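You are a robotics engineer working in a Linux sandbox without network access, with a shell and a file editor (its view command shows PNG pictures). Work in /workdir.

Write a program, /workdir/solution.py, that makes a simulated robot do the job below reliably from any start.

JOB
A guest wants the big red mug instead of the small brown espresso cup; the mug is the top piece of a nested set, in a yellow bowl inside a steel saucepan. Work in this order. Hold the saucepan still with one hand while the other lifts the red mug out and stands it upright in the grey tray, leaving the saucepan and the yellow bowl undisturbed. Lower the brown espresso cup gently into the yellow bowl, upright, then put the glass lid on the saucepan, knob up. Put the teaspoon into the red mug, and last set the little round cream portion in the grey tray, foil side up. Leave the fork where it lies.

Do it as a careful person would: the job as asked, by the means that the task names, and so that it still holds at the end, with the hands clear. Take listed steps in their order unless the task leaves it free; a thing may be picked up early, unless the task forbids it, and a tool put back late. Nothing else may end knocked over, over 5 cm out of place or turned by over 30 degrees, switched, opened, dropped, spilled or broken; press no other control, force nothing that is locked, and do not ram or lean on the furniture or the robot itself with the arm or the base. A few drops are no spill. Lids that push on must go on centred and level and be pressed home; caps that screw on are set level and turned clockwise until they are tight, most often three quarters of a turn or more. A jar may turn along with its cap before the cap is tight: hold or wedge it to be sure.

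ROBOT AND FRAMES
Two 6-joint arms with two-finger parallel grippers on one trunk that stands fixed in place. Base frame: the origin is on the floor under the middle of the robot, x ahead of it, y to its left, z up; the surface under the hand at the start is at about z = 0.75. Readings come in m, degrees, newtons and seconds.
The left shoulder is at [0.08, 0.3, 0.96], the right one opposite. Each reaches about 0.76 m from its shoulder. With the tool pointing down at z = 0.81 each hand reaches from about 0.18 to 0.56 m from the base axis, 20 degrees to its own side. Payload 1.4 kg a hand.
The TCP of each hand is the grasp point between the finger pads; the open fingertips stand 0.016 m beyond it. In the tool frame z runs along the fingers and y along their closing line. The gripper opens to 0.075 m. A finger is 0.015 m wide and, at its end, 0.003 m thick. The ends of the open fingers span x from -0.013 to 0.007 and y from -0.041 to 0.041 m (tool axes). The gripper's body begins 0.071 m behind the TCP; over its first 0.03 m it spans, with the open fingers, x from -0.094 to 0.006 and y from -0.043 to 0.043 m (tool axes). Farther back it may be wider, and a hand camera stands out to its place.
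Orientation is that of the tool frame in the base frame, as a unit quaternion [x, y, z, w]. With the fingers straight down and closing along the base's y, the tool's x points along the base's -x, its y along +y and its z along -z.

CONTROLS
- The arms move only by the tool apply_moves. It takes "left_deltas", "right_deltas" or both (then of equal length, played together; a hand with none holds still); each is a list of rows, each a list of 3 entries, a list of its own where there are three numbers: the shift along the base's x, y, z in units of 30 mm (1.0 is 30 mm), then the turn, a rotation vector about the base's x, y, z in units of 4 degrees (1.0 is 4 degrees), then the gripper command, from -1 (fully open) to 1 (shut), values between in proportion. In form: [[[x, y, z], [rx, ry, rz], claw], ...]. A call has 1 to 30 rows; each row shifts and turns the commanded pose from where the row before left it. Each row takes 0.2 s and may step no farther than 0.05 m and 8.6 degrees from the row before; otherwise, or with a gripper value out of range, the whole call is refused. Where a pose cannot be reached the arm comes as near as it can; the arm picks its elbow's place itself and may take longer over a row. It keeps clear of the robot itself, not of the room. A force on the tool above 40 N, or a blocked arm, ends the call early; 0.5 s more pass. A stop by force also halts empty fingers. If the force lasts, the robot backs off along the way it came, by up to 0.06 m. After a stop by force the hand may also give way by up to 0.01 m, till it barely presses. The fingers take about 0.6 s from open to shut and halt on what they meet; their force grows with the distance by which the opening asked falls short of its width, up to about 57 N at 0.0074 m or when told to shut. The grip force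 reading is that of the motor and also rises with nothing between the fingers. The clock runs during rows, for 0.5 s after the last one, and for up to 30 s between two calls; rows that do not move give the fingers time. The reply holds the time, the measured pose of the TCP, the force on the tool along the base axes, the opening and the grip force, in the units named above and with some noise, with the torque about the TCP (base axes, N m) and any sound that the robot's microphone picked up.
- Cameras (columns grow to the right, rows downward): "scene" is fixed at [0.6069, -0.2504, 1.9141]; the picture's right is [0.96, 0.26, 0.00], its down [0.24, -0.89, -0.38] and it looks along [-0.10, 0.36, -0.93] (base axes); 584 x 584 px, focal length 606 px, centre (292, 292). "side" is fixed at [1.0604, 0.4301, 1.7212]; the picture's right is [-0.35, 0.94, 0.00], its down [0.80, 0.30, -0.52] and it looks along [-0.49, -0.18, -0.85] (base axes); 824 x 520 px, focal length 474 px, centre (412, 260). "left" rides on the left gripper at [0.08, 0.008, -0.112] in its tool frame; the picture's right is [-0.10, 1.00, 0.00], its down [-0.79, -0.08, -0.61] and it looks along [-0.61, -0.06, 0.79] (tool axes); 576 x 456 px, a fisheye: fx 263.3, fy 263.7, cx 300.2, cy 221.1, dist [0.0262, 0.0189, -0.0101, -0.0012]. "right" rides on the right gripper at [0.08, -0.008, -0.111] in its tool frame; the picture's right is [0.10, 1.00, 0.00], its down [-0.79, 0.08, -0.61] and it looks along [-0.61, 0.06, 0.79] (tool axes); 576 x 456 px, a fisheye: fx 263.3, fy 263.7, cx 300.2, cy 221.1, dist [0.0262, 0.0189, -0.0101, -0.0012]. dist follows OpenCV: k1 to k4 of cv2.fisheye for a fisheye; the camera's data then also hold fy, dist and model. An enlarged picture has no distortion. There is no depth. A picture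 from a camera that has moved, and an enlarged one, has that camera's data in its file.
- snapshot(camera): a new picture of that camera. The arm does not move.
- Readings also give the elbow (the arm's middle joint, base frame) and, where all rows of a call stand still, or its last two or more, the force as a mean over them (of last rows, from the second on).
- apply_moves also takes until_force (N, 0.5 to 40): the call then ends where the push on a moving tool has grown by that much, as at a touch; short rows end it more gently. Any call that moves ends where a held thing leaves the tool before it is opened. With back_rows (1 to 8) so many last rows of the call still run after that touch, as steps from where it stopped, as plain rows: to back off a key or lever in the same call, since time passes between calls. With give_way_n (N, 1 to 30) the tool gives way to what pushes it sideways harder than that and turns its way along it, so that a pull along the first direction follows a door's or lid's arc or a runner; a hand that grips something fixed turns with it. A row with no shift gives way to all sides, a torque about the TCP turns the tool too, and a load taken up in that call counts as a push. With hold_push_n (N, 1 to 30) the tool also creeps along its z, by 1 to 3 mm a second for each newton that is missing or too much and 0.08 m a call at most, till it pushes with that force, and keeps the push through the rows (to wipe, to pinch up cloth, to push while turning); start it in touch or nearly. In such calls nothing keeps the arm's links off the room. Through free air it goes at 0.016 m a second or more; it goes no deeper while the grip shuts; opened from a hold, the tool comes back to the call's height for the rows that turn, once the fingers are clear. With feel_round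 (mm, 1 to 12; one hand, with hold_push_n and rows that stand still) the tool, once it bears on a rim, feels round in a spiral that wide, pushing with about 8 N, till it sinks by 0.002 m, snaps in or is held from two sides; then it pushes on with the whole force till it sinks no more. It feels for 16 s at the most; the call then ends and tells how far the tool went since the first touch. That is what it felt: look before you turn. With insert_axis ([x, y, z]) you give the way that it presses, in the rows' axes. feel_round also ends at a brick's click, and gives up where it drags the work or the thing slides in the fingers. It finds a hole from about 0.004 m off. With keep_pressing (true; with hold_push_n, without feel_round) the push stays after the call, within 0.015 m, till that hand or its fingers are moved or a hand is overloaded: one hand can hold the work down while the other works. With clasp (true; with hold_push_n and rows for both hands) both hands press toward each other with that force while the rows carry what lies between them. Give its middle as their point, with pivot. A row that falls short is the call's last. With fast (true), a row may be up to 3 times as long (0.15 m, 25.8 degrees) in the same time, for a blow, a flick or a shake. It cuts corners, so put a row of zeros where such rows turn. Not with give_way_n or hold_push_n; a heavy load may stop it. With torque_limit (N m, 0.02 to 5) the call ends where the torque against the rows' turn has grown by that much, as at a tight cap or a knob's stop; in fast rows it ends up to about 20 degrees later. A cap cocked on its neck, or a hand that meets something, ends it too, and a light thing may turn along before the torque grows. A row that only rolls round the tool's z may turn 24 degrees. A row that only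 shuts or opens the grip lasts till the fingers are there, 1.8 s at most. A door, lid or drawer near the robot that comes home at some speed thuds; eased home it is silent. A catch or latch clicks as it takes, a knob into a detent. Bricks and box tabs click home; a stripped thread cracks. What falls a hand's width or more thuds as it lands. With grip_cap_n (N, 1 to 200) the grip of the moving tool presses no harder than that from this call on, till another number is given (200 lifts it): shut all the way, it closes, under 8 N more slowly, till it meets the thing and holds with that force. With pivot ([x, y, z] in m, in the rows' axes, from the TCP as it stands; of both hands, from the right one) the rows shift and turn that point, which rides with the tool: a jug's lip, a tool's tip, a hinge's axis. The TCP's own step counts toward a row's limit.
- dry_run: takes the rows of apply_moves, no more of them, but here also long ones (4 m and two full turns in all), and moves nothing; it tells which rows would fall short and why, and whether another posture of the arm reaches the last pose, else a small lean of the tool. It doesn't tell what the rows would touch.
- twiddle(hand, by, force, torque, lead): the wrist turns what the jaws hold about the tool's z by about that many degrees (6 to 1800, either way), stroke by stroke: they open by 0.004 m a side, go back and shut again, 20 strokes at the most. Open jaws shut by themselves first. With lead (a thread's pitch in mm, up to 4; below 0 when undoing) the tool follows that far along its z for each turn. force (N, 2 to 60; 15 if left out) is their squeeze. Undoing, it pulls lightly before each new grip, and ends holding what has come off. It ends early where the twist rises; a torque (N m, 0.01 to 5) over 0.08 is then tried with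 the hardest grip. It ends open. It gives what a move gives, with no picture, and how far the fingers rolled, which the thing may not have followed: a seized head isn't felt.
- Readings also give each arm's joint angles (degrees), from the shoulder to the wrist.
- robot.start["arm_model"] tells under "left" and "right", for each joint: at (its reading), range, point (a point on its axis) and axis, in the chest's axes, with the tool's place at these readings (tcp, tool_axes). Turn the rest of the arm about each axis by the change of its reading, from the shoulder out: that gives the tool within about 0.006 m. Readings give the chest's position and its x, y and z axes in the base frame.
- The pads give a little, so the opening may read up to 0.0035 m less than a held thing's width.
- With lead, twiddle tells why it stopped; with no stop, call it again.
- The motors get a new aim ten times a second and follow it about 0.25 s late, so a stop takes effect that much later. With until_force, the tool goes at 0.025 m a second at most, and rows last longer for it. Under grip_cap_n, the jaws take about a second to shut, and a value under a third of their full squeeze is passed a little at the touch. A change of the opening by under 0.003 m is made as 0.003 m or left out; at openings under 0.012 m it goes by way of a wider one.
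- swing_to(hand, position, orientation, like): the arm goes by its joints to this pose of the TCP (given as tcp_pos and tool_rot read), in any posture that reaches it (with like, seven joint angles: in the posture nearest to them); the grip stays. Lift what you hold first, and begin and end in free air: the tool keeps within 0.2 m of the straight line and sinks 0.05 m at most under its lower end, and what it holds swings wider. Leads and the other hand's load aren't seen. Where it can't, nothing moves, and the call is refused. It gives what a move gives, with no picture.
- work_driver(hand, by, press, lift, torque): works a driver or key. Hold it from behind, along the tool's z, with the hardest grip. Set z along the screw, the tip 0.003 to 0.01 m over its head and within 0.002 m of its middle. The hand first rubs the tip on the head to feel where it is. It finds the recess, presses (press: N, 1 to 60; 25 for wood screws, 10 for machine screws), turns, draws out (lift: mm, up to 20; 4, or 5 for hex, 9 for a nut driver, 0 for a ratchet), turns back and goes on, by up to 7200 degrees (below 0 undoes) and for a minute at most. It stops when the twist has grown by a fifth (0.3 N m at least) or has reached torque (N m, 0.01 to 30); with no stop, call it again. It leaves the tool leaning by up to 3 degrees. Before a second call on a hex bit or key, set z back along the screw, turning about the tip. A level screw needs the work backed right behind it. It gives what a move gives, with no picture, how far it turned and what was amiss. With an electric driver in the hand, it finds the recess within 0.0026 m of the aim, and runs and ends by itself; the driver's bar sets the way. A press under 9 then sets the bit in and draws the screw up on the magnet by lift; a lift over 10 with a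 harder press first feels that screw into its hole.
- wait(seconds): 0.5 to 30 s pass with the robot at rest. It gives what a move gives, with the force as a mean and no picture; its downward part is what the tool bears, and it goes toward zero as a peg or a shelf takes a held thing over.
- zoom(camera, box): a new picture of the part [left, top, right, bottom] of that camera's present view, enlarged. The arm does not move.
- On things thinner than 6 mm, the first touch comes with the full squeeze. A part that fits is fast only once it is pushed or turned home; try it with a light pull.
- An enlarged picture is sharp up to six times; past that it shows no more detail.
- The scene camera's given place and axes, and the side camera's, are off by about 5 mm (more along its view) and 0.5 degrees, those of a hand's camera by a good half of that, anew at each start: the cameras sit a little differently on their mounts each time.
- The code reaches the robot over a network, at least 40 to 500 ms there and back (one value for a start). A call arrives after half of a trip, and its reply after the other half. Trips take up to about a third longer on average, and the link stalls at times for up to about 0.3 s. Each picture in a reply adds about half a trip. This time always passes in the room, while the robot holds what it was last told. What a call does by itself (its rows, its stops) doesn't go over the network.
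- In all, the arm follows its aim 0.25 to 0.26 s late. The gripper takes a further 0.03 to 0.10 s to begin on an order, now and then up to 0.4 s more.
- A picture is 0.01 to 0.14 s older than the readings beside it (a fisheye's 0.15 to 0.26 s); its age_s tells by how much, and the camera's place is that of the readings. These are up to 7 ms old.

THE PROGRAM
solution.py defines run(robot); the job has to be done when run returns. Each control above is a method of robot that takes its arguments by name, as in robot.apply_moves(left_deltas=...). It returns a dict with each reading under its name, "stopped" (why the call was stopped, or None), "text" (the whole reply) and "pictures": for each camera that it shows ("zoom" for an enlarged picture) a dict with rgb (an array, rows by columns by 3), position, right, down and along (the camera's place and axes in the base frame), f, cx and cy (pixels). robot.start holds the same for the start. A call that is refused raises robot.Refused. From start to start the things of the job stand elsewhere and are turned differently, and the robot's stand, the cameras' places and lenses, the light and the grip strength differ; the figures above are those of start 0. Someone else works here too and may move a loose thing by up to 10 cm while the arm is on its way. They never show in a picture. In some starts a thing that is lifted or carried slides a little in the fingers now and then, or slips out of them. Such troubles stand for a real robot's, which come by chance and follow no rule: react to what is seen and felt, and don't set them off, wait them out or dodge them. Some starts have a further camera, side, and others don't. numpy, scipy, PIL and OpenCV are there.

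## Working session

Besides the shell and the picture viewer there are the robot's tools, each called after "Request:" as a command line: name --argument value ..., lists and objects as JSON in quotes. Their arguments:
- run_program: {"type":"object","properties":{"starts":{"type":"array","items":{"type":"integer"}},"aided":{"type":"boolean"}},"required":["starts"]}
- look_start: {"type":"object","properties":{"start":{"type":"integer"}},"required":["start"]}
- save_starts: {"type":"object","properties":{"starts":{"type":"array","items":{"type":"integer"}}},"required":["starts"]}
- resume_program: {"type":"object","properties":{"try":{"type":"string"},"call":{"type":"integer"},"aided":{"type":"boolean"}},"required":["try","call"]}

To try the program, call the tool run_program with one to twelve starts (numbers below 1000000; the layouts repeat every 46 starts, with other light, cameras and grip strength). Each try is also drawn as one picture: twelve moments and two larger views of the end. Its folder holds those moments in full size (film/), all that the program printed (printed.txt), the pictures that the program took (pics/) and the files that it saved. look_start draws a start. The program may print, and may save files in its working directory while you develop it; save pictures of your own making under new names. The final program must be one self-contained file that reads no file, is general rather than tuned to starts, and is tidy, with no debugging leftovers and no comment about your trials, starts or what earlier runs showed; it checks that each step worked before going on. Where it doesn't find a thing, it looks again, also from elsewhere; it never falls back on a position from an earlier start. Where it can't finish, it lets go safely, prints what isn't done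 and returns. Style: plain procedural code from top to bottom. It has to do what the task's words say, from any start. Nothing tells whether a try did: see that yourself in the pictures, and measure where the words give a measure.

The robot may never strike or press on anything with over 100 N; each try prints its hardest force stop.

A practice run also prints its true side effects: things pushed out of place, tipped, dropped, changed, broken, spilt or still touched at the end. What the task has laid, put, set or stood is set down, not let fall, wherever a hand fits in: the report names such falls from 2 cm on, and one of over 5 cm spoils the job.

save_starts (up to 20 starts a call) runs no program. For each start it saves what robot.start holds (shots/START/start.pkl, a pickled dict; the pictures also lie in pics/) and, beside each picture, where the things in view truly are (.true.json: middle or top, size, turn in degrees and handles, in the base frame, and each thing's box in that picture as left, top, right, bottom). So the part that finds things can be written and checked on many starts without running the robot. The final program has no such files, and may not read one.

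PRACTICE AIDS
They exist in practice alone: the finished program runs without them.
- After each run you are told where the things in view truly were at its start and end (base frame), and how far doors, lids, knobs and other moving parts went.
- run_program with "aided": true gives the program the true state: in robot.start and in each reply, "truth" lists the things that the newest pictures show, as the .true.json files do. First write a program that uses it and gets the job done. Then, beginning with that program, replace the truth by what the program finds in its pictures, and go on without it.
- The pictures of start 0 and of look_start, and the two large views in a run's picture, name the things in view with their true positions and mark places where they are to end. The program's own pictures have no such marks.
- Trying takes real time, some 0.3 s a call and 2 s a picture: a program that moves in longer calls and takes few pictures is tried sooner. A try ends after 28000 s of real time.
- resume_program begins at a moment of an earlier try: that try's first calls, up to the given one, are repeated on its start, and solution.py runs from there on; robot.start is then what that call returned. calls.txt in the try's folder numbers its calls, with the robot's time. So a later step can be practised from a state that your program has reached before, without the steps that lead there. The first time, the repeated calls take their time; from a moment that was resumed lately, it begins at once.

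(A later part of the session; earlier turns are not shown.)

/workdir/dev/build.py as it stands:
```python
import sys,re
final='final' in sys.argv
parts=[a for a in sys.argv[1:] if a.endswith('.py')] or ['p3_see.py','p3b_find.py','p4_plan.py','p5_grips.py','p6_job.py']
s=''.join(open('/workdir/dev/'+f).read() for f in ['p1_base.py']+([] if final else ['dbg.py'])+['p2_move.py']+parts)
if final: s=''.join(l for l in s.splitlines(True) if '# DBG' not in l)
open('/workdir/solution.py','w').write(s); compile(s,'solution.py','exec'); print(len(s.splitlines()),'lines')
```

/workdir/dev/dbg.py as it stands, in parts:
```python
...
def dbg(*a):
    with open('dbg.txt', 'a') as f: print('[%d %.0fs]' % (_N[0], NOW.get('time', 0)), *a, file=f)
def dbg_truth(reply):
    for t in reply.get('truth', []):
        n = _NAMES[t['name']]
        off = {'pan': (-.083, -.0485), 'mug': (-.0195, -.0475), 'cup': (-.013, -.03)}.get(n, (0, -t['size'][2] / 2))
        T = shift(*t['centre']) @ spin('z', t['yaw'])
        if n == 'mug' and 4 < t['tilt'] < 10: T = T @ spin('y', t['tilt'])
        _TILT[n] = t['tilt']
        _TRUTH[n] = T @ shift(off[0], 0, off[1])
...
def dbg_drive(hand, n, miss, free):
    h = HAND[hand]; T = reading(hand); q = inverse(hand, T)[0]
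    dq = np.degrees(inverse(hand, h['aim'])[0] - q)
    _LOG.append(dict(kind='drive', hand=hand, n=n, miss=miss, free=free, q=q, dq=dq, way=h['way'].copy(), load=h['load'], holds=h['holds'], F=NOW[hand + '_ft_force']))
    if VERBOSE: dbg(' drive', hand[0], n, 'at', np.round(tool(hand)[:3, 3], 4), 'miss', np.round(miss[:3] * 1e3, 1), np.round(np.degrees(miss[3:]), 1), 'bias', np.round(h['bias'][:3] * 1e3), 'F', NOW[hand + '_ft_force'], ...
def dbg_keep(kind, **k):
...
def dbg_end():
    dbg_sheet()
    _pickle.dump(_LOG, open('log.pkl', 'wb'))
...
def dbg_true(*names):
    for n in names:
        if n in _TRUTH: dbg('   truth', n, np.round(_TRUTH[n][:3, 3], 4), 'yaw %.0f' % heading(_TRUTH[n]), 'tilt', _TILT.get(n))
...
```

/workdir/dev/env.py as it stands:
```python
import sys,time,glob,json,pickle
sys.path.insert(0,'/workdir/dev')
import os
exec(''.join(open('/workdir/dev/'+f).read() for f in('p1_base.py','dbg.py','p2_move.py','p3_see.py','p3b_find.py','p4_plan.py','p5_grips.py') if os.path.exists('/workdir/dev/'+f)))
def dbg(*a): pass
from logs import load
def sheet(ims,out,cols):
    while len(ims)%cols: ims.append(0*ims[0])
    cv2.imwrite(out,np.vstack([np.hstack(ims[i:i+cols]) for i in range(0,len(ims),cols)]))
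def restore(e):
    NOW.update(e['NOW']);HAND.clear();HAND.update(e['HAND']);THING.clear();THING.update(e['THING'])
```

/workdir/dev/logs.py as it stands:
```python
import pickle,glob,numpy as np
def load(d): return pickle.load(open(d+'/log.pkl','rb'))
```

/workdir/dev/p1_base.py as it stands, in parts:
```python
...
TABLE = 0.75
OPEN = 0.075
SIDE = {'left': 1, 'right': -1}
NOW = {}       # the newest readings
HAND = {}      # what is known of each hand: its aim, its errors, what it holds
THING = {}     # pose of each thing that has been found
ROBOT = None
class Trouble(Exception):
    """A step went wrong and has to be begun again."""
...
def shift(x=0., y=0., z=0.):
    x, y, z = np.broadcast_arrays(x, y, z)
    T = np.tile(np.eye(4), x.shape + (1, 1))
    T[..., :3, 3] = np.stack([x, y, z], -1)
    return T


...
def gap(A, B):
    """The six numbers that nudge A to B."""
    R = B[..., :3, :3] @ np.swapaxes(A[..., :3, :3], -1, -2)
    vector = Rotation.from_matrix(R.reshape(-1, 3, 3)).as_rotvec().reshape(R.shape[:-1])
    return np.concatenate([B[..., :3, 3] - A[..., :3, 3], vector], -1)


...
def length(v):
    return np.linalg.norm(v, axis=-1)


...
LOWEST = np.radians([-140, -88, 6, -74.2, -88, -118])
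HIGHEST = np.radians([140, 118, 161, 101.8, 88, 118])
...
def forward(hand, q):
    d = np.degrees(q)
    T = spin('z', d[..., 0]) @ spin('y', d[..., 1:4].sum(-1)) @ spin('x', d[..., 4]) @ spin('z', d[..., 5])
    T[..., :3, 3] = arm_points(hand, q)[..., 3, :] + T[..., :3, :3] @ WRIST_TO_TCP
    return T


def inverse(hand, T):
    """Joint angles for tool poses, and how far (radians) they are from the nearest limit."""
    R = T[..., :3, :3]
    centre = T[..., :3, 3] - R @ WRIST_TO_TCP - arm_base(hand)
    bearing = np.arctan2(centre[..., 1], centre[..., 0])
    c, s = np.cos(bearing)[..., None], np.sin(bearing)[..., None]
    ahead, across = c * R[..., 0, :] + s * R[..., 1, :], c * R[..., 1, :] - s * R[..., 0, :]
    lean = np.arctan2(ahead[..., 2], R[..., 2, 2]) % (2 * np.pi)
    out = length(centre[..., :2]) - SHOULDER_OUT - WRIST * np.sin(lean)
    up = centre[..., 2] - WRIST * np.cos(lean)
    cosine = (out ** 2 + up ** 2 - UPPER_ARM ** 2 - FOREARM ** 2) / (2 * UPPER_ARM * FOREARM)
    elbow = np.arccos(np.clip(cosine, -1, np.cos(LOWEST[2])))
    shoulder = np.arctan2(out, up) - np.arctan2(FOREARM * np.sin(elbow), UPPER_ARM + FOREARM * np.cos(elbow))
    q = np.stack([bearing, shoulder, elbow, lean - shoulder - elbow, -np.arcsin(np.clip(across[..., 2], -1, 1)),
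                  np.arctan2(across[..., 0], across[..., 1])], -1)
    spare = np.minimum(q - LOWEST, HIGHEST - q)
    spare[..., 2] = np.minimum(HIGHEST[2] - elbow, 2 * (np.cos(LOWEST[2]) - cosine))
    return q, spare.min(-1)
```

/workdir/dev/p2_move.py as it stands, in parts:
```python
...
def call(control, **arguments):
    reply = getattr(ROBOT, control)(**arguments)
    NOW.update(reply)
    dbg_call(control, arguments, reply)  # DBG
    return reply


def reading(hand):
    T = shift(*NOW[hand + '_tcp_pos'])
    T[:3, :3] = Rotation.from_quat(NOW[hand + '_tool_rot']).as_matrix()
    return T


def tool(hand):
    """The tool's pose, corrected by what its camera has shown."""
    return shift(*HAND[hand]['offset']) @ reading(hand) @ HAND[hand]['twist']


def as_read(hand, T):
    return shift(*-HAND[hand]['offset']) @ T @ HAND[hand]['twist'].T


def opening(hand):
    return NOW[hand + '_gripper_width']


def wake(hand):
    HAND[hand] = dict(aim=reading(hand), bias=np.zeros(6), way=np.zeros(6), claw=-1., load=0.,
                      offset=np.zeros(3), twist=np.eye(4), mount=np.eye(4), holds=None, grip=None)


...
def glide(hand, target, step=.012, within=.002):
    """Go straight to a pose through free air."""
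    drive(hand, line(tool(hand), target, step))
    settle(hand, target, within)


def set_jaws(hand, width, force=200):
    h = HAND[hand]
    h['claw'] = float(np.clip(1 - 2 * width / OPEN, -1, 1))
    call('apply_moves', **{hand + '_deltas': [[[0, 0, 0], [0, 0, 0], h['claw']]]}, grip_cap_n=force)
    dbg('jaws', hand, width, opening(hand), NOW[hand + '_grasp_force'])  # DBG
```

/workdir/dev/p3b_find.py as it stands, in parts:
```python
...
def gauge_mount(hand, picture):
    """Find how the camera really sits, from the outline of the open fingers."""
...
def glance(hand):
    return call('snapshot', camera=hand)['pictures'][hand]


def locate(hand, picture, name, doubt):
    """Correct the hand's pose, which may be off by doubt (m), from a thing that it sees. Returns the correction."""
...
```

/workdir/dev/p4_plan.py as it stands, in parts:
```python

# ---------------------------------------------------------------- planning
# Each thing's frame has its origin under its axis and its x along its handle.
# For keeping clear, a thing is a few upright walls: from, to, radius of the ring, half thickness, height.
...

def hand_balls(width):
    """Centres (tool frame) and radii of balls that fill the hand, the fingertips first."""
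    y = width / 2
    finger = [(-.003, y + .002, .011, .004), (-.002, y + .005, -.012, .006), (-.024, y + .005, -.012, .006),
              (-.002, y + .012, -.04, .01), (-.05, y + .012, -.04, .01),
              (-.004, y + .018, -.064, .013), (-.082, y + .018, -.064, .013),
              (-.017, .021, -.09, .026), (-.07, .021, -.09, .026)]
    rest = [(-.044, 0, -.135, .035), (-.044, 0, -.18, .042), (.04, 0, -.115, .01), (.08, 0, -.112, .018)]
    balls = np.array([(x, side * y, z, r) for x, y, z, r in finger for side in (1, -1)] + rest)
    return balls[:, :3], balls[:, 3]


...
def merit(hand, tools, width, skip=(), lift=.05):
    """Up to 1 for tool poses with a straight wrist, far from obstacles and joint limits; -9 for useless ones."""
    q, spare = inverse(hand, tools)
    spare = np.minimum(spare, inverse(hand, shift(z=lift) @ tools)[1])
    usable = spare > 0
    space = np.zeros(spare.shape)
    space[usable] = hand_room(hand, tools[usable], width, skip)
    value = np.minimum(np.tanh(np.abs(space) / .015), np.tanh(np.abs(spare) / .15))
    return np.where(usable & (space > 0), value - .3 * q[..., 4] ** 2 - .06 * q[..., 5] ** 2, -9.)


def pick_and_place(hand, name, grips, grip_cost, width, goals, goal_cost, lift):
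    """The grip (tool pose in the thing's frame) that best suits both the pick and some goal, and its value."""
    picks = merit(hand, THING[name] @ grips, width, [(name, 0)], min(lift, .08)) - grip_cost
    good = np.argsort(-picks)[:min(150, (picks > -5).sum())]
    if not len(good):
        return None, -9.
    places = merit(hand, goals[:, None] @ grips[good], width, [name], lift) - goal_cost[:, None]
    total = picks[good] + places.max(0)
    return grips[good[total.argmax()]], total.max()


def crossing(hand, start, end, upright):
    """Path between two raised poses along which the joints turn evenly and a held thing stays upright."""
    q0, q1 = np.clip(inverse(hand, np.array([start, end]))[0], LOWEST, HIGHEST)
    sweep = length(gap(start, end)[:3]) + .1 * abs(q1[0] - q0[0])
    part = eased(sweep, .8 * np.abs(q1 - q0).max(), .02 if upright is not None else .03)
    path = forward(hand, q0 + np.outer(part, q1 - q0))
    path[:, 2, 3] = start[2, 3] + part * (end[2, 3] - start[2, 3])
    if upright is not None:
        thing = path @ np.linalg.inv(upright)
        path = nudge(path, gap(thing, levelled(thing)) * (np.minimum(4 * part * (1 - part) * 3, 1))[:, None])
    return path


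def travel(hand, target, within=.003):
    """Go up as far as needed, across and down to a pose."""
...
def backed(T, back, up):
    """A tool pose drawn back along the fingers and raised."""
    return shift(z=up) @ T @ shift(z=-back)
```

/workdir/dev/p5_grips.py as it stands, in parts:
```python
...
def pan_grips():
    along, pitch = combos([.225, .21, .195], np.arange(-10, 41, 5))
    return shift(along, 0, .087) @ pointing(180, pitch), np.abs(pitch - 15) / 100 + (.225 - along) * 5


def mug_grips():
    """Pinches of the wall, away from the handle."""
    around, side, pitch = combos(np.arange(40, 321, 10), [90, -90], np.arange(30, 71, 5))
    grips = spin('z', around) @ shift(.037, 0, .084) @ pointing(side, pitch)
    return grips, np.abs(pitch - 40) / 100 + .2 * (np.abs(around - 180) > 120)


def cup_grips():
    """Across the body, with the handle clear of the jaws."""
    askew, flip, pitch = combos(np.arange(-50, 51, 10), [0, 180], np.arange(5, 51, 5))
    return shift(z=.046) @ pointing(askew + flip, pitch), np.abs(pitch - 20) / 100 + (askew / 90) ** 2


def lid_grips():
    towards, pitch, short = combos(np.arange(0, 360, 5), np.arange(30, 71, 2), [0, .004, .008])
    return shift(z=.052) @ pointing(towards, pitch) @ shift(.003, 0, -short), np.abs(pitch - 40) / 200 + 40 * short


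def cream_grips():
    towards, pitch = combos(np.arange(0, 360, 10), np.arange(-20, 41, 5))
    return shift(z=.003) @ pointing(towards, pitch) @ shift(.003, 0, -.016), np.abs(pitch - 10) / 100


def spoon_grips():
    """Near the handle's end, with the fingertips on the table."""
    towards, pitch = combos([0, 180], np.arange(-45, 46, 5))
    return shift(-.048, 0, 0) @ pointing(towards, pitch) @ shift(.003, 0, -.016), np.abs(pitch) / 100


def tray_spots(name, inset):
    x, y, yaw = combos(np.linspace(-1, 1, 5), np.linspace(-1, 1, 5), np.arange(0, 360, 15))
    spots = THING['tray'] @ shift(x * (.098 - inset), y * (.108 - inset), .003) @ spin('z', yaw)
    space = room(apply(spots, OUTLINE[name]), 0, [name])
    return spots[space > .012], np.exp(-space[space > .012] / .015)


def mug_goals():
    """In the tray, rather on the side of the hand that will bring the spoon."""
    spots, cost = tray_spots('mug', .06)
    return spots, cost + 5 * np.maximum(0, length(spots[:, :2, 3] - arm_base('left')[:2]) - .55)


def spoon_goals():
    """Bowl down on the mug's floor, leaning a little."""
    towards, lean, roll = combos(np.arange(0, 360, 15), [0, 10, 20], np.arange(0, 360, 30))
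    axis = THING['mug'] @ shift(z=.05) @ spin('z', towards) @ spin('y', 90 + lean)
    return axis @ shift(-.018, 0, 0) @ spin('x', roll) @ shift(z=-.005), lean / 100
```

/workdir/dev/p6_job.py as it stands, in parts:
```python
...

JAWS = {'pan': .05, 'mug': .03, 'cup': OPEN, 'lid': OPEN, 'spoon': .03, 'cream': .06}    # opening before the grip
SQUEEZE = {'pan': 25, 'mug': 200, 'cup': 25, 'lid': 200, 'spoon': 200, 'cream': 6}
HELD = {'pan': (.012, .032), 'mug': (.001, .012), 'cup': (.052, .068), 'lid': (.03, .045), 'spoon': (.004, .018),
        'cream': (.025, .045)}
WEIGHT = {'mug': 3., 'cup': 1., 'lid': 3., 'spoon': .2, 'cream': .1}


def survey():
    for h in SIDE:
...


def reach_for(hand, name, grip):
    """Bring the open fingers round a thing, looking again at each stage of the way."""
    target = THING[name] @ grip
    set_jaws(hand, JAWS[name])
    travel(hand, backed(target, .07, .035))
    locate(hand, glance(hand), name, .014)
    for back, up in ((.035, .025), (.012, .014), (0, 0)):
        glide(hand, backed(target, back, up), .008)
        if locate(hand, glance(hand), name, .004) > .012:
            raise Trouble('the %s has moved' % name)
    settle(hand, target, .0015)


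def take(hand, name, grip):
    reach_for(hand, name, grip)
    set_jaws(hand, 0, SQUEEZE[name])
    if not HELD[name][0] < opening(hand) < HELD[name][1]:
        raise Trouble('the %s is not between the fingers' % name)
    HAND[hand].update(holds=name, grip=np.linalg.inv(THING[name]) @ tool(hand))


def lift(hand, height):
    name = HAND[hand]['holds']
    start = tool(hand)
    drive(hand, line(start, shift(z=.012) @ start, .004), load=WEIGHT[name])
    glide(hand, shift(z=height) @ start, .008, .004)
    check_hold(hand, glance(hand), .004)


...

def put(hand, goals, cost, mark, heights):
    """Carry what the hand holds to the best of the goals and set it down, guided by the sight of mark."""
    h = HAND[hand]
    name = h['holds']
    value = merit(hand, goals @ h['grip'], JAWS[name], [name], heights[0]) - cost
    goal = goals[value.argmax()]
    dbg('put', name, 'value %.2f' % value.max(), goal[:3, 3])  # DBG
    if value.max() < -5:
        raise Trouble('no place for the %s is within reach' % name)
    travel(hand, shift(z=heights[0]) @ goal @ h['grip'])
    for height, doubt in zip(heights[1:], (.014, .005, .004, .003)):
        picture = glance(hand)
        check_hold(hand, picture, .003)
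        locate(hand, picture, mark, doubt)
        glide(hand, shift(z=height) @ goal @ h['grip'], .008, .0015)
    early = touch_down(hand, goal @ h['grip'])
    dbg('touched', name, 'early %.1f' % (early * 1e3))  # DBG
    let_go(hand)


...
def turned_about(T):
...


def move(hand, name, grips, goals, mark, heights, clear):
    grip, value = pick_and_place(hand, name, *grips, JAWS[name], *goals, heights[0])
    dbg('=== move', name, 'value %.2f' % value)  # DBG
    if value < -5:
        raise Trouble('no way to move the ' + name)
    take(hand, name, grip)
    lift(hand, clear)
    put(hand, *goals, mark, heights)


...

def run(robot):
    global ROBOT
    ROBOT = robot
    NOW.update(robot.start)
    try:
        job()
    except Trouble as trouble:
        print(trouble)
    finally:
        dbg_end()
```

View /workdir/runs/013_start0/fits.jpg

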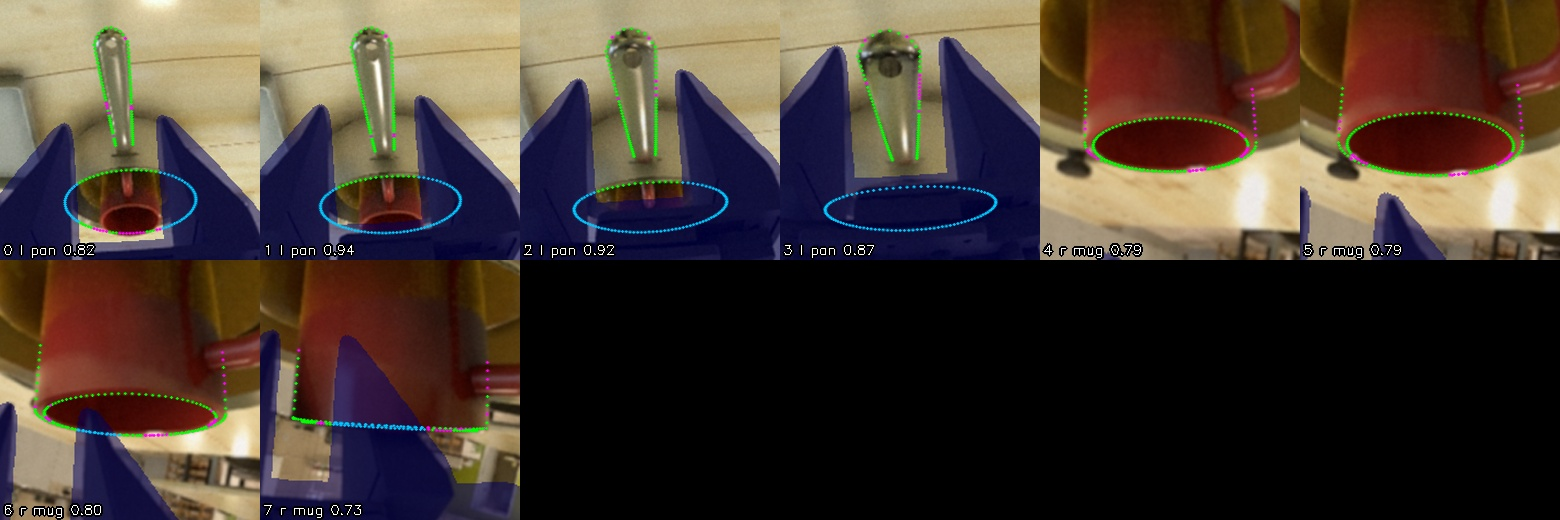

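```bash
cd /workdir; cat > /tmp/d1.py <<'E'
exec(open('/workdir/dev/env.py').read())
for d in sys.argv[1:]:
    print(d)
    for e in load(d):
        if e['kind']=='drive':
            print(e['hand'][0],'%2d'%e['n'],'q',np.round(np.degrees(e['q']),1),'dq',np.round(e['dq'],2),'way',e['way'].astype(int),'miss',np.round(e['miss'][:3]*1e3,1),e['holds'] or '')
E
python3 /tmp/d1.py runs/013_start0 runs/012_start17 | cut -c1-220; cat runs/013_start0/calls.txt | sed -n 24,34p | cut -c1-400
```

```text
runs/013_start0
l 31 q [85.3  1.7 91.5 56.8  0.   0.1] dq [ 0.1  -0.65  0.25 -0.12  0.09 -0.1 ] way [ 1 -1  1 -1  0 -1] miss [ 0.6 -0.3  0.6] 
r 31 q [-85.3   1.8  91.3  57.1   0.3  -0.3] dq [-0.12 -0.72  0.45 -0.36 -0.22  0.04] way [-1 -1  1 -1  1  0] miss [1.7 0.3 0.2] 
l 38 q [-34.6   3.4  95.8  68.6  -8.6 -33.7] dq [-0.19  0.35  0.02  0.34 -0.11 -0.01] way [-1  1  1  1 -1 -1] miss [-0.5 -0.2  1.1] 
l  8 q [-35.4   6.4 101.3  60.  -10.1 -34.2] dq [-0.09  0.6   0.12 -0.05 -0.37 -0.34] way [-1  1  1 -1 -1 -1] miss [ 0.5  1.  -1.6] 
l  8 q [-34.7  10.2 105.5  52.  -10.3 -34. ] dq [ 0.26  0.67  0.1  -0.05 -0.29  0.28] way [ 1  1  1 -1 -1  1] miss [-0.1 -0.  -0.3] 
l  6 q [-33.9  13.8 108.5  45.4 -10.  -33.7] dq [0.16 0.45 0.03 0.06 0.19 0.45] way [ 1  1  1 -1  1  1] miss [ 0.  -0.5  1.3] 
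r 51 q [39.8 38.5 60.1 30.4  2.9 -4.1] dq [ 0.14  0.78 -0.72  0.4   0.25 -0.07] way [ 1  1 -1 -1  1 -1] miss [-1.7 -0.5  0.6] 
r 11 q [41.6 60.7 23.  52.7  5.9 -4.3] dq [ 0.27  1.51 -1.95  1.13  0.56 -0.14] way [ 1  1 -1  1  1 -1] miss [ 0.6  1.  -0.1] 
r  7 q [41.2 69.  13.6 53.8  6.1 -4.7] dq [-0.08  1.36 -1.73  0.71  0.38 -0.34] way [-1  1 -1  1  1 -1] miss [0.2 0.6 0.9] 
r  6 q [40.8 74.4  7.8 53.2  5.7 -5.4] dq [-0.21  1.83 -1.76  0.98 -0.15 -0.27] way [-1  1 -1  1 -1 -1] miss [ 0.3 -1.5 -3.9] 
r  2 q [40.6 74.4 10.4 52.1  5.7 -5.2] dq [-0.16  2.14 -4.37  2.28 -0.1   0.01] way [-1  1 -1  1 -1  1] miss [ 2.2  2.2 11.1] 
r  4 q [40.6 75.8  6.  54.8  5.8 -5.6] dq [-0.13 -0.18  0.   -0.46  0.25 -0.17] way [-1  1 -1  1  1 -1] miss [0.5 1.8 3.2] 
r  2 q [40.6 72.9  9.7 51.9  5.6 -5.2] dq [-0.09  1.07 -3.41  1.54 -0.11  0.08] way [-1 -1  1 -1 -1  1] miss [ -1.7  -1.5 -11.1] 
r  4 q [40.6 74.1 10.6 51.8  5.6 -5.6] dq [-0.03  2.17 -4.63  2.47  0.53 -0.09] way [-1  1 -1  1  1 -1] miss [1.6 2.  9.3] 
r  4 q [40.5 75.2  6.  55.   5.4 -5.2] dq [-0.15  0.07  0.   -0.28 -0.04  0.19] way [-1  1 -1  1 -1  1] miss [ 0.8 -1.  -1. ] 
r  2 q [40.4 72.5  9.6 52.4  5.3 -5.1] dq [-0.21  1.42 -3.35  1.69 -0.06 -0.5 ] way [-1 -1  1 -1 -1 -1] miss [ -1.7  -2.4 -12.8] 
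runs/012_start17
l 31 q [85.3  1.9 91.2 57.1 -0.2  0. ] dq [ 0.1  -0.81  0.6  -0.39  0.11 -0.01] way [ 1 -1  1 -1 -1 -1] miss [ 1.3 -0.8 -0.1] 
r 31 q [-85.4   1.6  91.3  57.3  -0.1  -0.2] dq [-0.05 -0.59  0.47 -0.58  0.21 -0.01] way [-1 -1  1 -1  1  0] miss [ 0.9 -0.6 -0.4] 
l 35 q [-26.2  -2.5 101.3  67.4  -6.7 -24.9] dq [-0.15 -0.45  0.47 -0.04 -0.18 -0.21] way [-1 -1  1  1 -1 -1] miss [-1.5  0.8 -1. ] 
l  8 q [-25.1   2.6 109.3  54.4  -6.3 -24.2] dq [ 0.22  0.45  0.27 -0.17  0.29  0.15] way [ 1  1  1 -1  1  1] miss [0.2 0.1 1.2] 
l 22 q [20.7 41.3 53.5 65.5  1.   2.4] dq [ 0.13  0.43 -0.06 -0.13  0.2   0.17] way [ 1  1 -1  1  1  1] miss [ 0.6 -0.1  0.7] 
l  8 q [20.5 46.8 55.6 57.7  0.8  2.6] dq [-0.16  0.43  0.86 -0.93 -0.22 -0.04] way [-1  1  1 -1 -1  1] miss [-0.2 -0.1 -1.7] 
l  9 q [10.6 48.6 55.7 28.2 -0.5 -0.3] dq [-0.21  0.66  0.03 -0.73 -0.22 -0.38] way [-1  1  1 -1 -1 -1] miss [ 2.6 -0.   4.3] 
l  3 q [10.6 48.9 54.7 28.4 -0.1 -0.3] dq [-0.16  0.44 -0.25 -0.38  0.08  0.13] way [-1  1 -1  1  1  1] miss [-0.9  1.   0.7] 
l  7 q [10.7 59.6 44.1 28.1 -0.6 -0.2] dq [ 0.1   0.62 -0.34 -0.24 -0.1   0.11] way [ 1  1 -1  1 -1  1] miss [ 0.1 -1.8 -1.3] 
l  2 q [10.5 59.6 44.  28.  -0.4 -0.3] dq [-0.03  0.77 -0.47  0.13  0.51  0.21] way [-1  1 -1  1  1  1] miss [-1.4  1.9 -1.8] 
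l  2 q [10.7 59.6 44.  28.1 -0.  -0.2] dq [ 0.22  0.91 -0.57  0.37  0.3   0.16] way [ 1  1 -1  1  1  1] miss [-0.6 -0.5 -1.5] 
l 22 q [ 12.4  29.1  95.9  83.4 -10.6  18.5] dq [ 0.2  -0.71  0.36  0.29 -0.12  0.47] way [ 1 -1  1  1 -1  1] miss [-0.8 -0.6  1.4] 
l  8 q [ 13.6  32.2 104.6  71.3 -10.9  19.7] dq [ 0.4   0.62 -0.05 -0.18 -0.38  0.7 ] way [ 1  1  1 -1 -1  1] miss [ 1.6  1.9 -1.4] 
l  2 q [ 13.9  33.1 103.7  71.3 -11.1  20.4] dq [ 0.22  0.14 -0.1  -0.27 -0.45  0.26] way [ 1  1 -1 -1 -1  1] miss [-1.2 -1.   1. ] 
l 24 q [85.5  1.5 91.8 56.7  0.6  0.4] dq [ 0.09 -0.51 -0.03 -0.11  0.05 -0.33] way [ 1 -1  1 -1  1 -1] miss [0.1 0.2 0.7] 
r 54 q [47.  42.7 57.5 26.  16.1  7.1] dq [ 0.18  0.67 -0.34 -0.76  0.23 -0.12] way [ 1  1 -1 -1  1  1] miss [0.6 2.  3.1] 
r  2 q [47.  42.6 57.5 25.4 16.2  6.9] dq [ 0.26 -0.76  0.22 -0.8   0.22 -0.02] way [ 1 -1  1 -1  1  1] miss [-0.7  0.6  0.1] 
r  7 q [46.  52.2 48.9 23.  15.1  6.2] dq [-0.2   1.34 -1.24  0.76 -0.14 -0.36] way [-1  1 -1 -1 -1 -1] miss [-0.  -2.4 -5. ] 
r  3 q [45.9 53.2 47.2 25.  15.4  6.4] dq [-0.21  0.97 -0.62  0.63  0.16 -0.  ] way [-1  1 -1  1  1  1] miss [-0.6 -0.1  0.9] 
r 16 q [ 37.9  64.4   6.9  87.2  -3.9 -23. ] dq [-0.23 -0.71 -0.86 13.86 -0.15 -0.23] way [-1 -1 -1  1 -1 -1] miss [-42.9 -33.9   0.7] 
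r  5 q [ 37.5  54.   37.6  87.1  -3.5 -23. ] dq [-0.22 -1.74  1.09 -1.27  0.15 -0.02] way [-1 -1  1 -1 -1  1] miss [33.3 30.4  5.4] 
r 12 q [ 37.7  57.4  28.1  83.8  -3.7 -23. ] dq [ 0.2   0.69 -0.2  -0.19 -0.07  0.03] way [ 1  1 -1 -1 -1  1] miss [-3.2 -0.7 -5.4] 
r  3 q [ 37.7  59.2  26.   85.9  -3.7 -23. ] dq [ 0.25  0.31  0.56 -0.52 -0.28  0.11] way [ 1  1 -1  1 -1  1] miss [-0.4  1.2 -0.2] 
r  8 q [ 38.2  61.7  33.6  75.3  -3.8 -22.4] dq [ 0.11  0.53  0.76 -0.55 -0.36 -0.07] way [ 1  1  1 -1 -1  1] miss [ 0.1 -1.4 -0.4] 
r 14 q [ 18.8   7.9 108.3  19.4  -1.1  -1. ] dq [-0.2  -0.79  0.65 -0.88  0.26  0.26] way [-1 -1  1 -1  1  1] miss [0.7 0.6 2.1] 
24 56.0 s snapshot
25 58.5 s apply_moves
26 59.4 s apply_moves
27 60.8 s apply_moves
28 61.7 s apply_moves
29 63.1 s apply_moves
30 63.2 s snapshot
31 65.0 s apply_moves
32 65.9 s apply_moves
```

```bash
cd /workdir/dev; python3 - <<'E'
s=open('p1_base.py').read()
s=s.replace("2 * (np.cos(LOWEST[2]) - cosine))",".8 * (np.cos(LOWEST[2]) - cosine))")
open('p1_base.py','w').write(s)
s=open('p4_plan.py').read()
s=s.replace('''    q, spare = inverse(hand, tools)
    spare = np.minimum(spare, inverse(hand, shift(z=lift) @ tools)[1])
''','''    q, spare = inverse(hand, as_read(hand, tools))
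    spare = np.minimum(spare, inverse(hand, as_read(hand, shift(z=lift) @ tools))[1])
''')
a=s.index('def pick_and_place'); b=s.index('def crossing')
s=s[:a]+'''def pick_merit(hand, name, grips):
    return merit(hand, THING[name] @ grips, JAWS[name], [(name, int(name == 'pan'))], min(LIFT[name], .08))


def place_merit(hand, name, tools):
    return merit(hand, tools, JAWS[name], [name], DESCENT[name][0])


def shortlist(hand, name, grips, grip_cost, goals, goal_cost):
    """The grips (tool poses in the thing's frame) that suit the pick, each with its cost up to the best goal."""
    good = np.argsort(grip_cost - pick_merit(hand, name, grips))[:150]
    places = place_merit(hand, name, goals[:, None] @ grips[good]) - goal_cost[:, None]
    return grips[good], grip_cost[good] - places.max(0)


'''+s[b:]
s=s.replace("    q0, q1 = np.clip(inverse(hand, np.array([start, end]))[0], LOWEST, HIGHEST)","    q0, q1 = np.clip(inverse(hand, as_read(hand, np.array([start, end])))[0], LOWEST, HIGHEST)")
s=s.replace("    path = forward(hand, q0 + np.outer(part, q1 - q0))\n","    path = corrected(hand, forward(hand, q0 + np.outer(part, q1 - q0)))\n")
s=s.replace('''# ---------------------------------------------------------------- planning
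''','''# ---------------------------------------------------------------- planning
''')
s=s.replace('''def hand_balls(width):''','''JAWS = {'pan': .05, 'mug': .03, 'cup': OPEN, 'lid': OPEN, 'spoon': .03, 'cream': .06}    # opening before the grip
LIFT = {'pan': .05, 'mug': .1, 'cup': .05, 'lid': .04, 'spoon': .05, 'cream': .05}
DESCENT = {'mug': (.07, .035, .012), 'cup': (.13, .085, .04, .012), 'lid': (.06, .03, .018, .014),
           'spoon': (.14, .11, .07, .012), 'cream': (.08, .04, .012)}    # heights over the goal at which to look


def hand_balls(width):''')
open('p4_plan.py','w').write(s)
s=open('p2_move.py').read()
s=s.replace('''def tool(hand):
    """The tool's pose, corrected by what its camera has shown."""
    return shift(*HAND[hand]['offset']) @ reading(hand) @ HAND[hand]['twist']
''','''def corrected(hand, T):
    """A tool pose as read, corrected by what the hand's camera has shown."""
    return shift(*HAND[hand]['offset']) @ T @ HAND[hand]['twist']


def tool(hand):
    return corrected(hand, reading(hand))
''')
open('p2_move.py','w').write(s)
s=open('p6_job.py').read()
s=s.replace("JAWS = {'pan': .05, 'mug': .03, 'cup': OPEN, 'lid': OPEN, 'spoon': .03, 'cream': .06}    # opening before the grip\n","")
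a=s.index('def reach_for'); b=s.index("    for back, up in")
s=s[:a]+'''def best_grip(hand, name, grips, cost):
    value = pick_merit(hand, name, grips) - cost
    dbg('grip', hand, name, 'value %.2f' % value.max(), np.degrees(inverse(hand, as_read(hand, THING[name] @ grips[value.argmax()]))[0]).round())  # DBG
    if value.max() < -5:
        raise Trouble('the %s hand has no way to take the %s' % (hand, name))
    return THING[name] @ grips[value.argmax()]


def reach_for(hand, name, grips, cost):
    """Bring the open fingers round a thing, looking again at each stage of the way."""
    first = best_grip(hand, name, grips, cost)
    set_jaws(hand, JAWS[name])
    travel(hand, backed(first, .07, .035))
    locate(hand, glance(hand), name, .014)
    change = length(gap(first, THING[name] @ grips)[:, 3:])
    target = best_grip(hand, name, grips, cost + .4 * change + 9 * (change > .7))
    if length(gap(first, target)[3:]) > .1:
        glide(hand, backed(target, .06, .03))
        locate(hand, glance(hand), name, .007)
'''+s[b:]
s=s.replace('''def take(hand, name, grip):
    reach_for(hand, name, grip)''','''def take(hand, name, grips, cost):
    reach_for(hand, name, grips, cost)''')
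s=s.replace('''def lift(hand, height):
    name = HAND[hand]['holds']
''','''def lift(hand):
    name = HAND[hand]['holds']
    height = LIFT[name]
''')
s=s.replace("def put(hand, goals, cost, mark, heights):","def put(hand, goals, cost, mark):")
s=s.replace("    value = merit(hand, goals @ h['grip'], JAWS[name], [name], heights[0]) - cost\n","    heights = DESCENT[name]\n    value = place_merit(hand, name, goals @ h['grip']) - cost\n")
a=s.index('def move('); b=s.index('def run(')
s=s[:a]+'''def move(hand, name, grips, goals, mark):
    dbg('=== move', name)  # DBG
    take(hand, name, *shortlist(hand, name, *grips, *goals))
    lift(hand)
    put(hand, *goals, mark)


def job():
    for hand in SIDE:
        wake(hand)
        gauge_mount(hand, ROBOT.start['pictures'][hand])
    survey()
    take('left', 'pan', *pan_grips())
    move('right', 'mug', mug_grips(), mug_goals(), 'tray')
    set_jaws('left', JAWS['pan'])
    HAND['left']['holds'] = None
    glide('left', backed(tool('left'), .02, .05))
    survey()
    dbg_true('pan', 'bowl', 'mug')
    move('left', 'cup', cup_grips(), turned_about(shift(*THING['bowl'][:2, 3], TABLE + .012)), 'pan')
    survey()
    dbg_true('pan', 'bowl', 'cup')
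    move('left', 'lid', lid_grips(), turned_about(THING['pan'] @ shift(z=.085)), 'pan')
    survey()
    dbg_true('pan', 'lid')
    move('left', 'spoon', spoon_grips(), spoon_goals(), 'mug')
    survey()
    dbg_true('mug', 'spoon')
    move('right', 'cream', cream_grips(), tray_spots('cream', .035), 'tray')
    survey()


'''+s[b:]
open('p6_job.py','w').write(s)
s=open('dbg.py').read()
s=s.replace("'bias', np.round(h['bias'][:3] * 1e3),","'bias', np.round(h['bias'][:3] * 1e3), 'elb %.0f' % np.degrees(q[2]),")
open('dbg.py','w').write(s)
E
cd ..; python3 dev/build.py
```

```text
1040 lines
```

Request:
run_program --starts '[0]' --aided true

```text
start 0: the program ran to its end; ended at 69 s after 33 calls; force stops 0; side effects: saucepan is still touched; red mug was let fall 3 cm into its place; picture: runs/014_start0/film.png
truly, at the start (base frame, m): saucepan middle [0.467, 0.13, 0.799], turned 180.0 degrees; red mug middle [0.526, 0.13, 0.823], turned -180.0 degrees; spoon tray middle [0.478, -0.097, 0.764], turned -98.0 degrees; yellow bowl middle [0.544, 0.13, 0.785], turned -180.0 degrees; espresso cup middle [0.487, 0.373, 0.78], turned 75.0 degrees; saucepan lid middle [0.793, 0.309, 0.779], turned 56.0 degrees; teaspoon middle [0.237, 0.425, 0.755], turned -89.0 degrees; cream portion middle [0.263, -0.12, 0.759], turned -172.0 degrees; fork middle [0.75, -0.15, 0.756], turned -180.0 degrees
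truly, at the end (base frame, m): saucepan middle [0.467, 0.131, 0.799], turned 180.0 degrees; red mug middle [0.555, 0.126, 0.818], turned 178.0 degrees; spoon tray middle [0.478, -0.097, 0.764], turned -98.0 degrees; yellow bowl middle [0.557, 0.129, 0.785], turned -178.0 degrees; espresso cup middle [0.487, 0.373, 0.78], turned 75.0 degrees; saucepan lid middle [0.793, 0.309, 0.779], turned 56.0 degrees; teaspoon middle [0.237, 0.425, 0.755], turned -89.0 degrees; cream portion middle [0.263, -0.12, 0.759], turned -172.0 degrees; fork middle [0.75, -0.15, 0.756], turned -180.0 degrees
stopped in row 10 (right hand): the held thing left the tool; the commanded pose is now the measured one
```

```bash
cd /workdir; sed -n '/=== move mug/,$p' runs/014_start0/dbg.txt | cut -c1-190
```

```text
[16 36s] === move mug
[16 36s] grip right mug value 1.60 [ 37.  53.  58.   9.  -8. -11.]
[17 39s] jaws right 0.03 0.0303 0.0
[17 39s] travel right height 0.935 space 0.055
[19 51s]  drive r 51 at [0.528 0.062 0.933] miss [-0.2 -0.1  2.1] [ 0.2  0.2 -0.4] bias [2. 0. 0.] elb 75 F [-3.6, -2.0, 0.3] 
[20 51s] LOOK r mug doubt 0.014 q 0.91 [-5.3  0.2 -8.5] [-7.3  3.6  0. ] offset [0. 0. 0.] #4
[20 51s] grip right mug value 1.27 [41. 57. 50. 16.  4. -5.]
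[21 53s]  drive r 7 at [0.522 0.067 0.921] miss [-0.8  1.1 -1.3] [-0.2  0.5 -0.3] bias [2. 0. 2.] elb 69 F [-4.6, -4.8, 0.4] 
[22 53s] LOOK r mug doubt 0.007 q 0.88 [ 4.9 -3.5 -3.3] [-0.8 -1.4 -0. ] offset [ -5. -20.  -3.] #5
[23 56s]  drive r 7 at [0.539 0.082 0.903] miss [0.3 0.  1.4] [ 0.  -0.7  0.5] bias [1. 1. 1.] elb 62 F [-7.3, -6.7, 0.7] 
[24 56s] LOOK r mug doubt 0.004 q 0.80 [-1.3 -4.1 -1.6] [ 0.2  0.  -0. ] offset [ -6. -19.   0.] #6
[25 58s]  drive r 6 at [0.554 0.094 0.882] miss [1.6 0.5 1.1] [ 0.3 -0.4  0.2] bias [1. 1. 2.] elb 57 F [-9.2, -6.5, 0.7] 
[26 58s] LOOK r mug doubt 0.004 q 0.53 [ 4.6 -3.9 -1.7] [-0.7 -1.4 -0. ] offset [ -5. -14.   2.] #7
[27 61s]  drive r 6 at [0.565 0.102 0.865] miss [-0.2 -0.1 -0.2] [ 0.  -0.1 -0.1] bias [3. 2. 4.] elb 55 F [-5.3, -3.8, 1.2] 
[28 61s] LOOK r mug doubt 0.004 q 0.67 [ 1.4 -1.1  0.3] [ 0.1  0.6 -0. ] offset [ -7. -12.   3.] #8
[29 62s]  drive r 2 at [0.566 0.103 0.866] miss [-1.2 -1.5 -1. ] [-0.1  0.4 -0.1] bias [3. 2. 3.] elb 53 F [-10.5, -8.3, 0.8] 
[30 63s]  drive r 2 at [0.565 0.102 0.865] miss [-0.7 -0.4 -0.3] [-0.2  0.4 -0. ] bias [1. 0. 2.] elb 54 F [3.7, 4.5, -1.3] 
[31 64s] jaws right 0 0.0105 56.7
[32 66s]  drive r 6 at [0.563 0.099 0.871] miss [1.7 2.9 5.7] [ 0.7 -0.9  0. ] bias [ 1. -0.  2.] elb 54 F [0.6, 0.6, -5.1] 
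[33 68s] !! stopped in row 10 (right hand): the held thing left the tool; the commanded pose is now the measured one ['stopped in row 10 (right hand): the held thing left the tool; the comma
```

View /workdir/runs/014_start0/film.png

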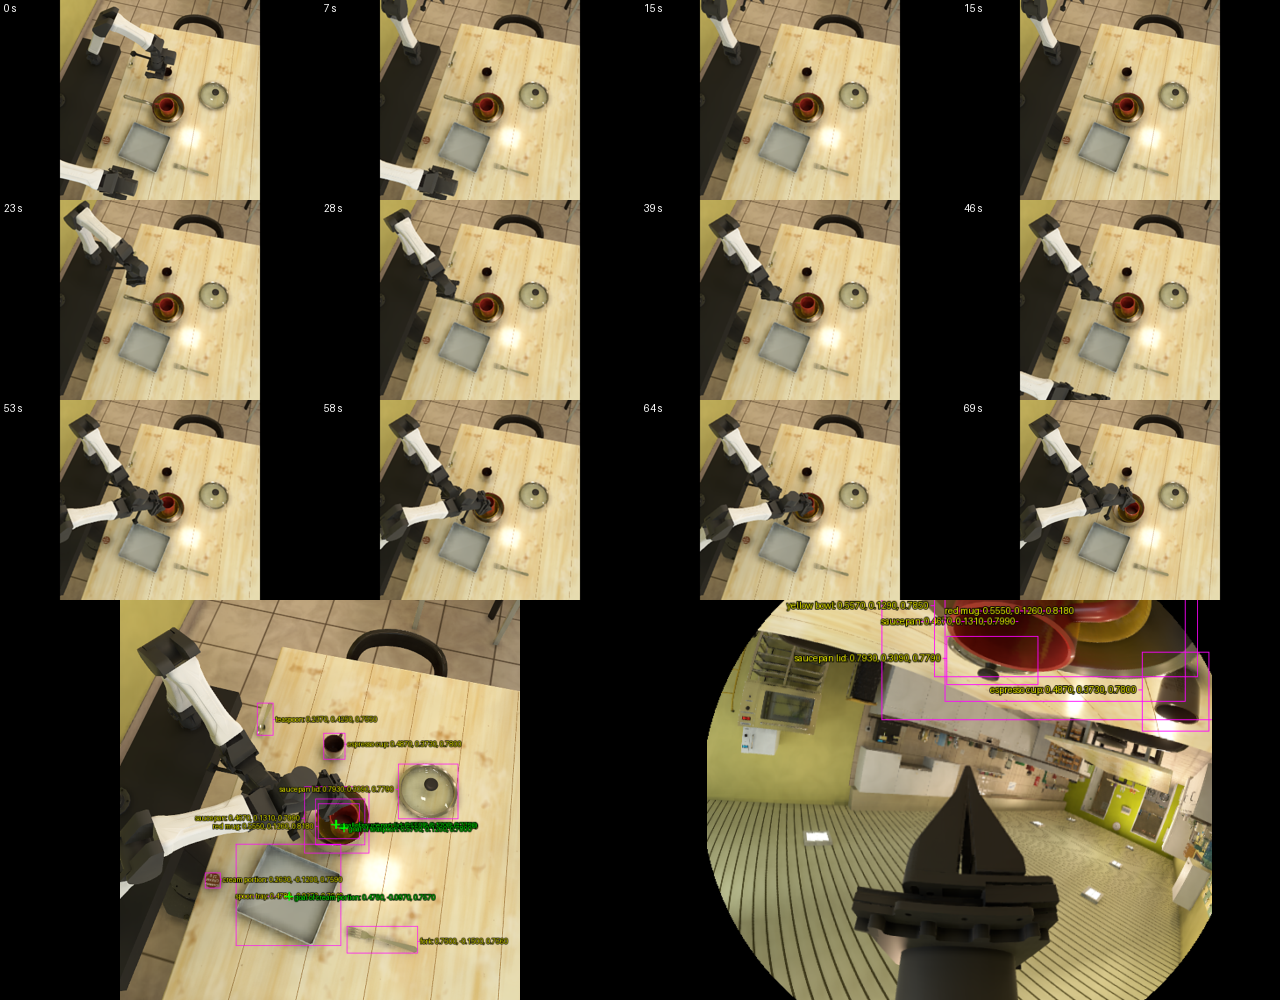

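View /workdir/runs/014_start0/fits.jpg

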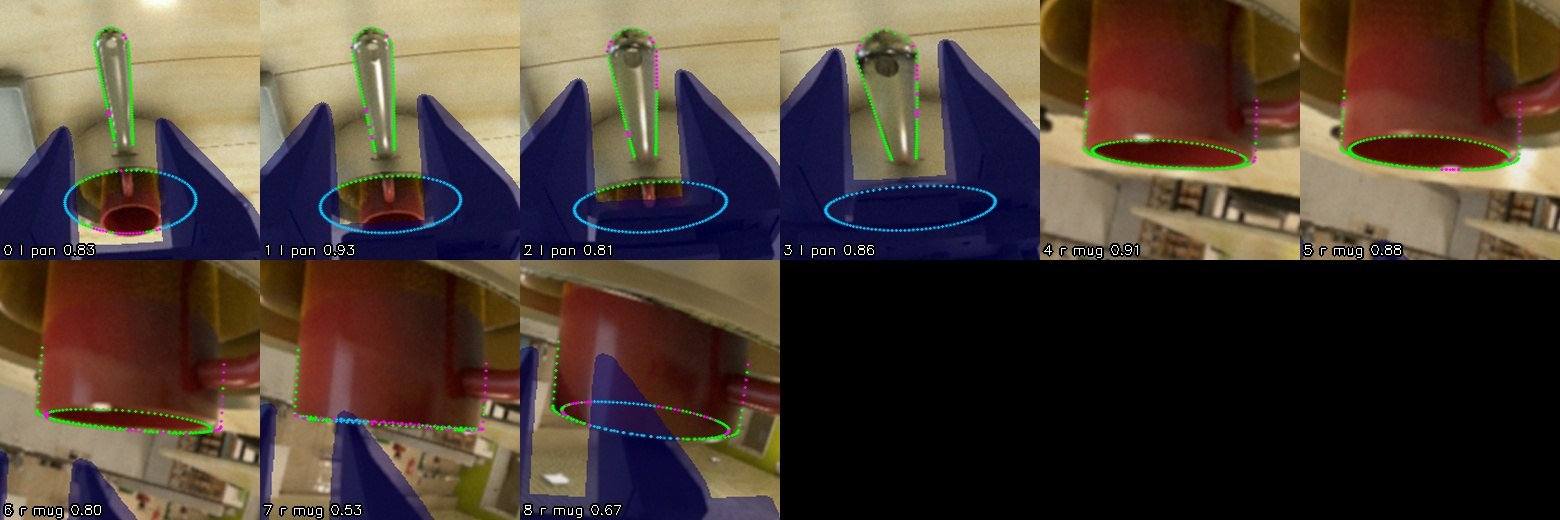

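```bash
cd /workdir; cat > dev/x_lift.py <<'E'

def run(robot):
    global ROBOT
    ROBOT = robot; NOW.update(robot.start); dbg_truth(robot.start)
    for h in SIDE: wake(h)
    HAND['left']['claw'] = 1.
    try:
        call('apply_moves', right_deltas=[[[0, 0, 0], [0, 0, 0], 1]], grip_cap_n=200)
        for k in range(9):
            call('snapshot', camera='right')
            dbg(k, reading('right')[:3, 3], 'w', opening('right'), NOW['right_grasp_force'], NOW['right_ft_force']); dbg_true('mug', 'bowl')
            r = call('apply_moves', right_deltas=[[[0, 0, .1], [0, 0, 0], 1]] * 4)
            if r['stopped']: break
    finally:
        dbg_end()
E
python3 dev/build.py p3_see.py p3b_find.py x_lift.py
```

```text
695 lines
```

Request:
resume_program --try "014_start0" --call 30 --aided true

```text
start 0: the program ran to its end; ended at 73 s after 13 calls; force stops 0; side effects: saucepan is still touched; red mug was let fall 2 cm into its place; picture: runs/015_start0/film.png
truly, at the start (base frame, m): saucepan middle [0.467, 0.13, 0.799], turned 180.0 degrees; red mug middle [0.526, 0.13, 0.823], turned -180.0 degrees; spoon tray middle [0.478, -0.097, 0.764], turned -98.0 degrees; yellow bowl middle [0.544, 0.13, 0.785], turned -180.0 degrees; espresso cup middle [0.487, 0.373, 0.78], turned 75.0 degrees; saucepan lid middle [0.793, 0.309, 0.779], turned 56.0 degrees; teaspoon middle [0.237, 0.425, 0.755], turned -89.0 degrees; cream portion middle [0.263, -0.12, 0.759], turned -172.0 degrees; fork middle [0.75, -0.15, 0.756], turned -180.0 degrees
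truly, at the end (base frame, m): saucepan middle [0.467, 0.131, 0.799], turned 180.0 degrees; red mug middle [0.552, 0.123, 0.817], turned 169.0 degrees; spoon tray middle [0.478, -0.097, 0.764], turned -98.0 degrees; yellow bowl middle [0.555, 0.128, 0.785], turned 176.0 degrees; espresso cup middle [0.487, 0.373, 0.78], turned 75.0 degrees; saucepan lid middle [0.793, 0.309, 0.779], turned 56.0 degrees; teaspoon middle [0.237, 0.425, 0.755], turned -89.0 degrees; cream portion middle [0.263, -0.12, 0.759], turned -172.0 degrees; fork middle [0.75, -0.15, 0.756], turned -180.0 degrees
```

```bash
cd /workdir; cat runs/015*/dbg.txt | cut -c1-150; ls runs/015*/pics | head -30
```

```text
[2 64s] 0 [0.573 0.112 0.862] w 0.0105 57.0 [4.2, 4.2, -0.5]
[2 64s]    truth mug [0.546 0.138 0.774] yaw -173 tilt 10
[2 64s]    truth bowl [0.545 0.133 0.754] yaw -173 tilt 13
[4 66s] 1 [0.572 0.111 0.863] w 0.0102 57.0 [3.2, 2.6, -3.2]
[4 66s]    truth mug [0.546 0.137 0.774] yaw -173 tilt 11
[4 66s]    truth bowl [0.544 0.132 0.754] yaw -174 tilt 13
[6 67s] 2 [0.572 0.108 0.865] w 0.0096 57.1 [1.2, 1.5, -5.4]
[6 67s]    truth mug [0.546 0.133 0.774] yaw -174 tilt 12
[6 67s]    truth bowl [0.544 0.131 0.754] yaw -177 tilt 13
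[8 69s] 3 [0.571 0.103 0.869] w 0.0096 57.1 [2.3, 0.3, -5.7]
[8 69s]    truth mug [0.547 0.126 0.778] yaw -175 tilt 12
[8 69s]    truth bowl [0.544 0.131 0.754] yaw 179 tilt 13
[10 70s] 4 [0.57 0.1  0.88] w 0.0096 57.0 [1.1, 1.1, -6.7]
[10 70s]    truth mug [0.546 0.123 0.789] yaw -175 tilt 12
[10 70s]    truth bowl [0.544 0.132 0.754] yaw 179 tilt 14
[12 72s] 5 [0.569 0.1   0.888] w 0.0096 57.0 [4.2, 3.4, -5.5]
[12 72s]    truth mug [0.544 0.122 0.798] yaw -175 tilt 12
[12 72s]    truth bowl [0.544 0.132 0.754] yaw 179 tilt 14
[13 73s] !! stopped in row 4 (right hand): the held thing left the tool; the commanded pose is now the measured one ['stopped in row 4 (right hand): t
043_right.json
043_right.png
045_right.json
045_right.png
047_right.json
047_right.png
049_right.json
049_right.png
052_right.json
052_right.png
054_right.json
054_right.png
```

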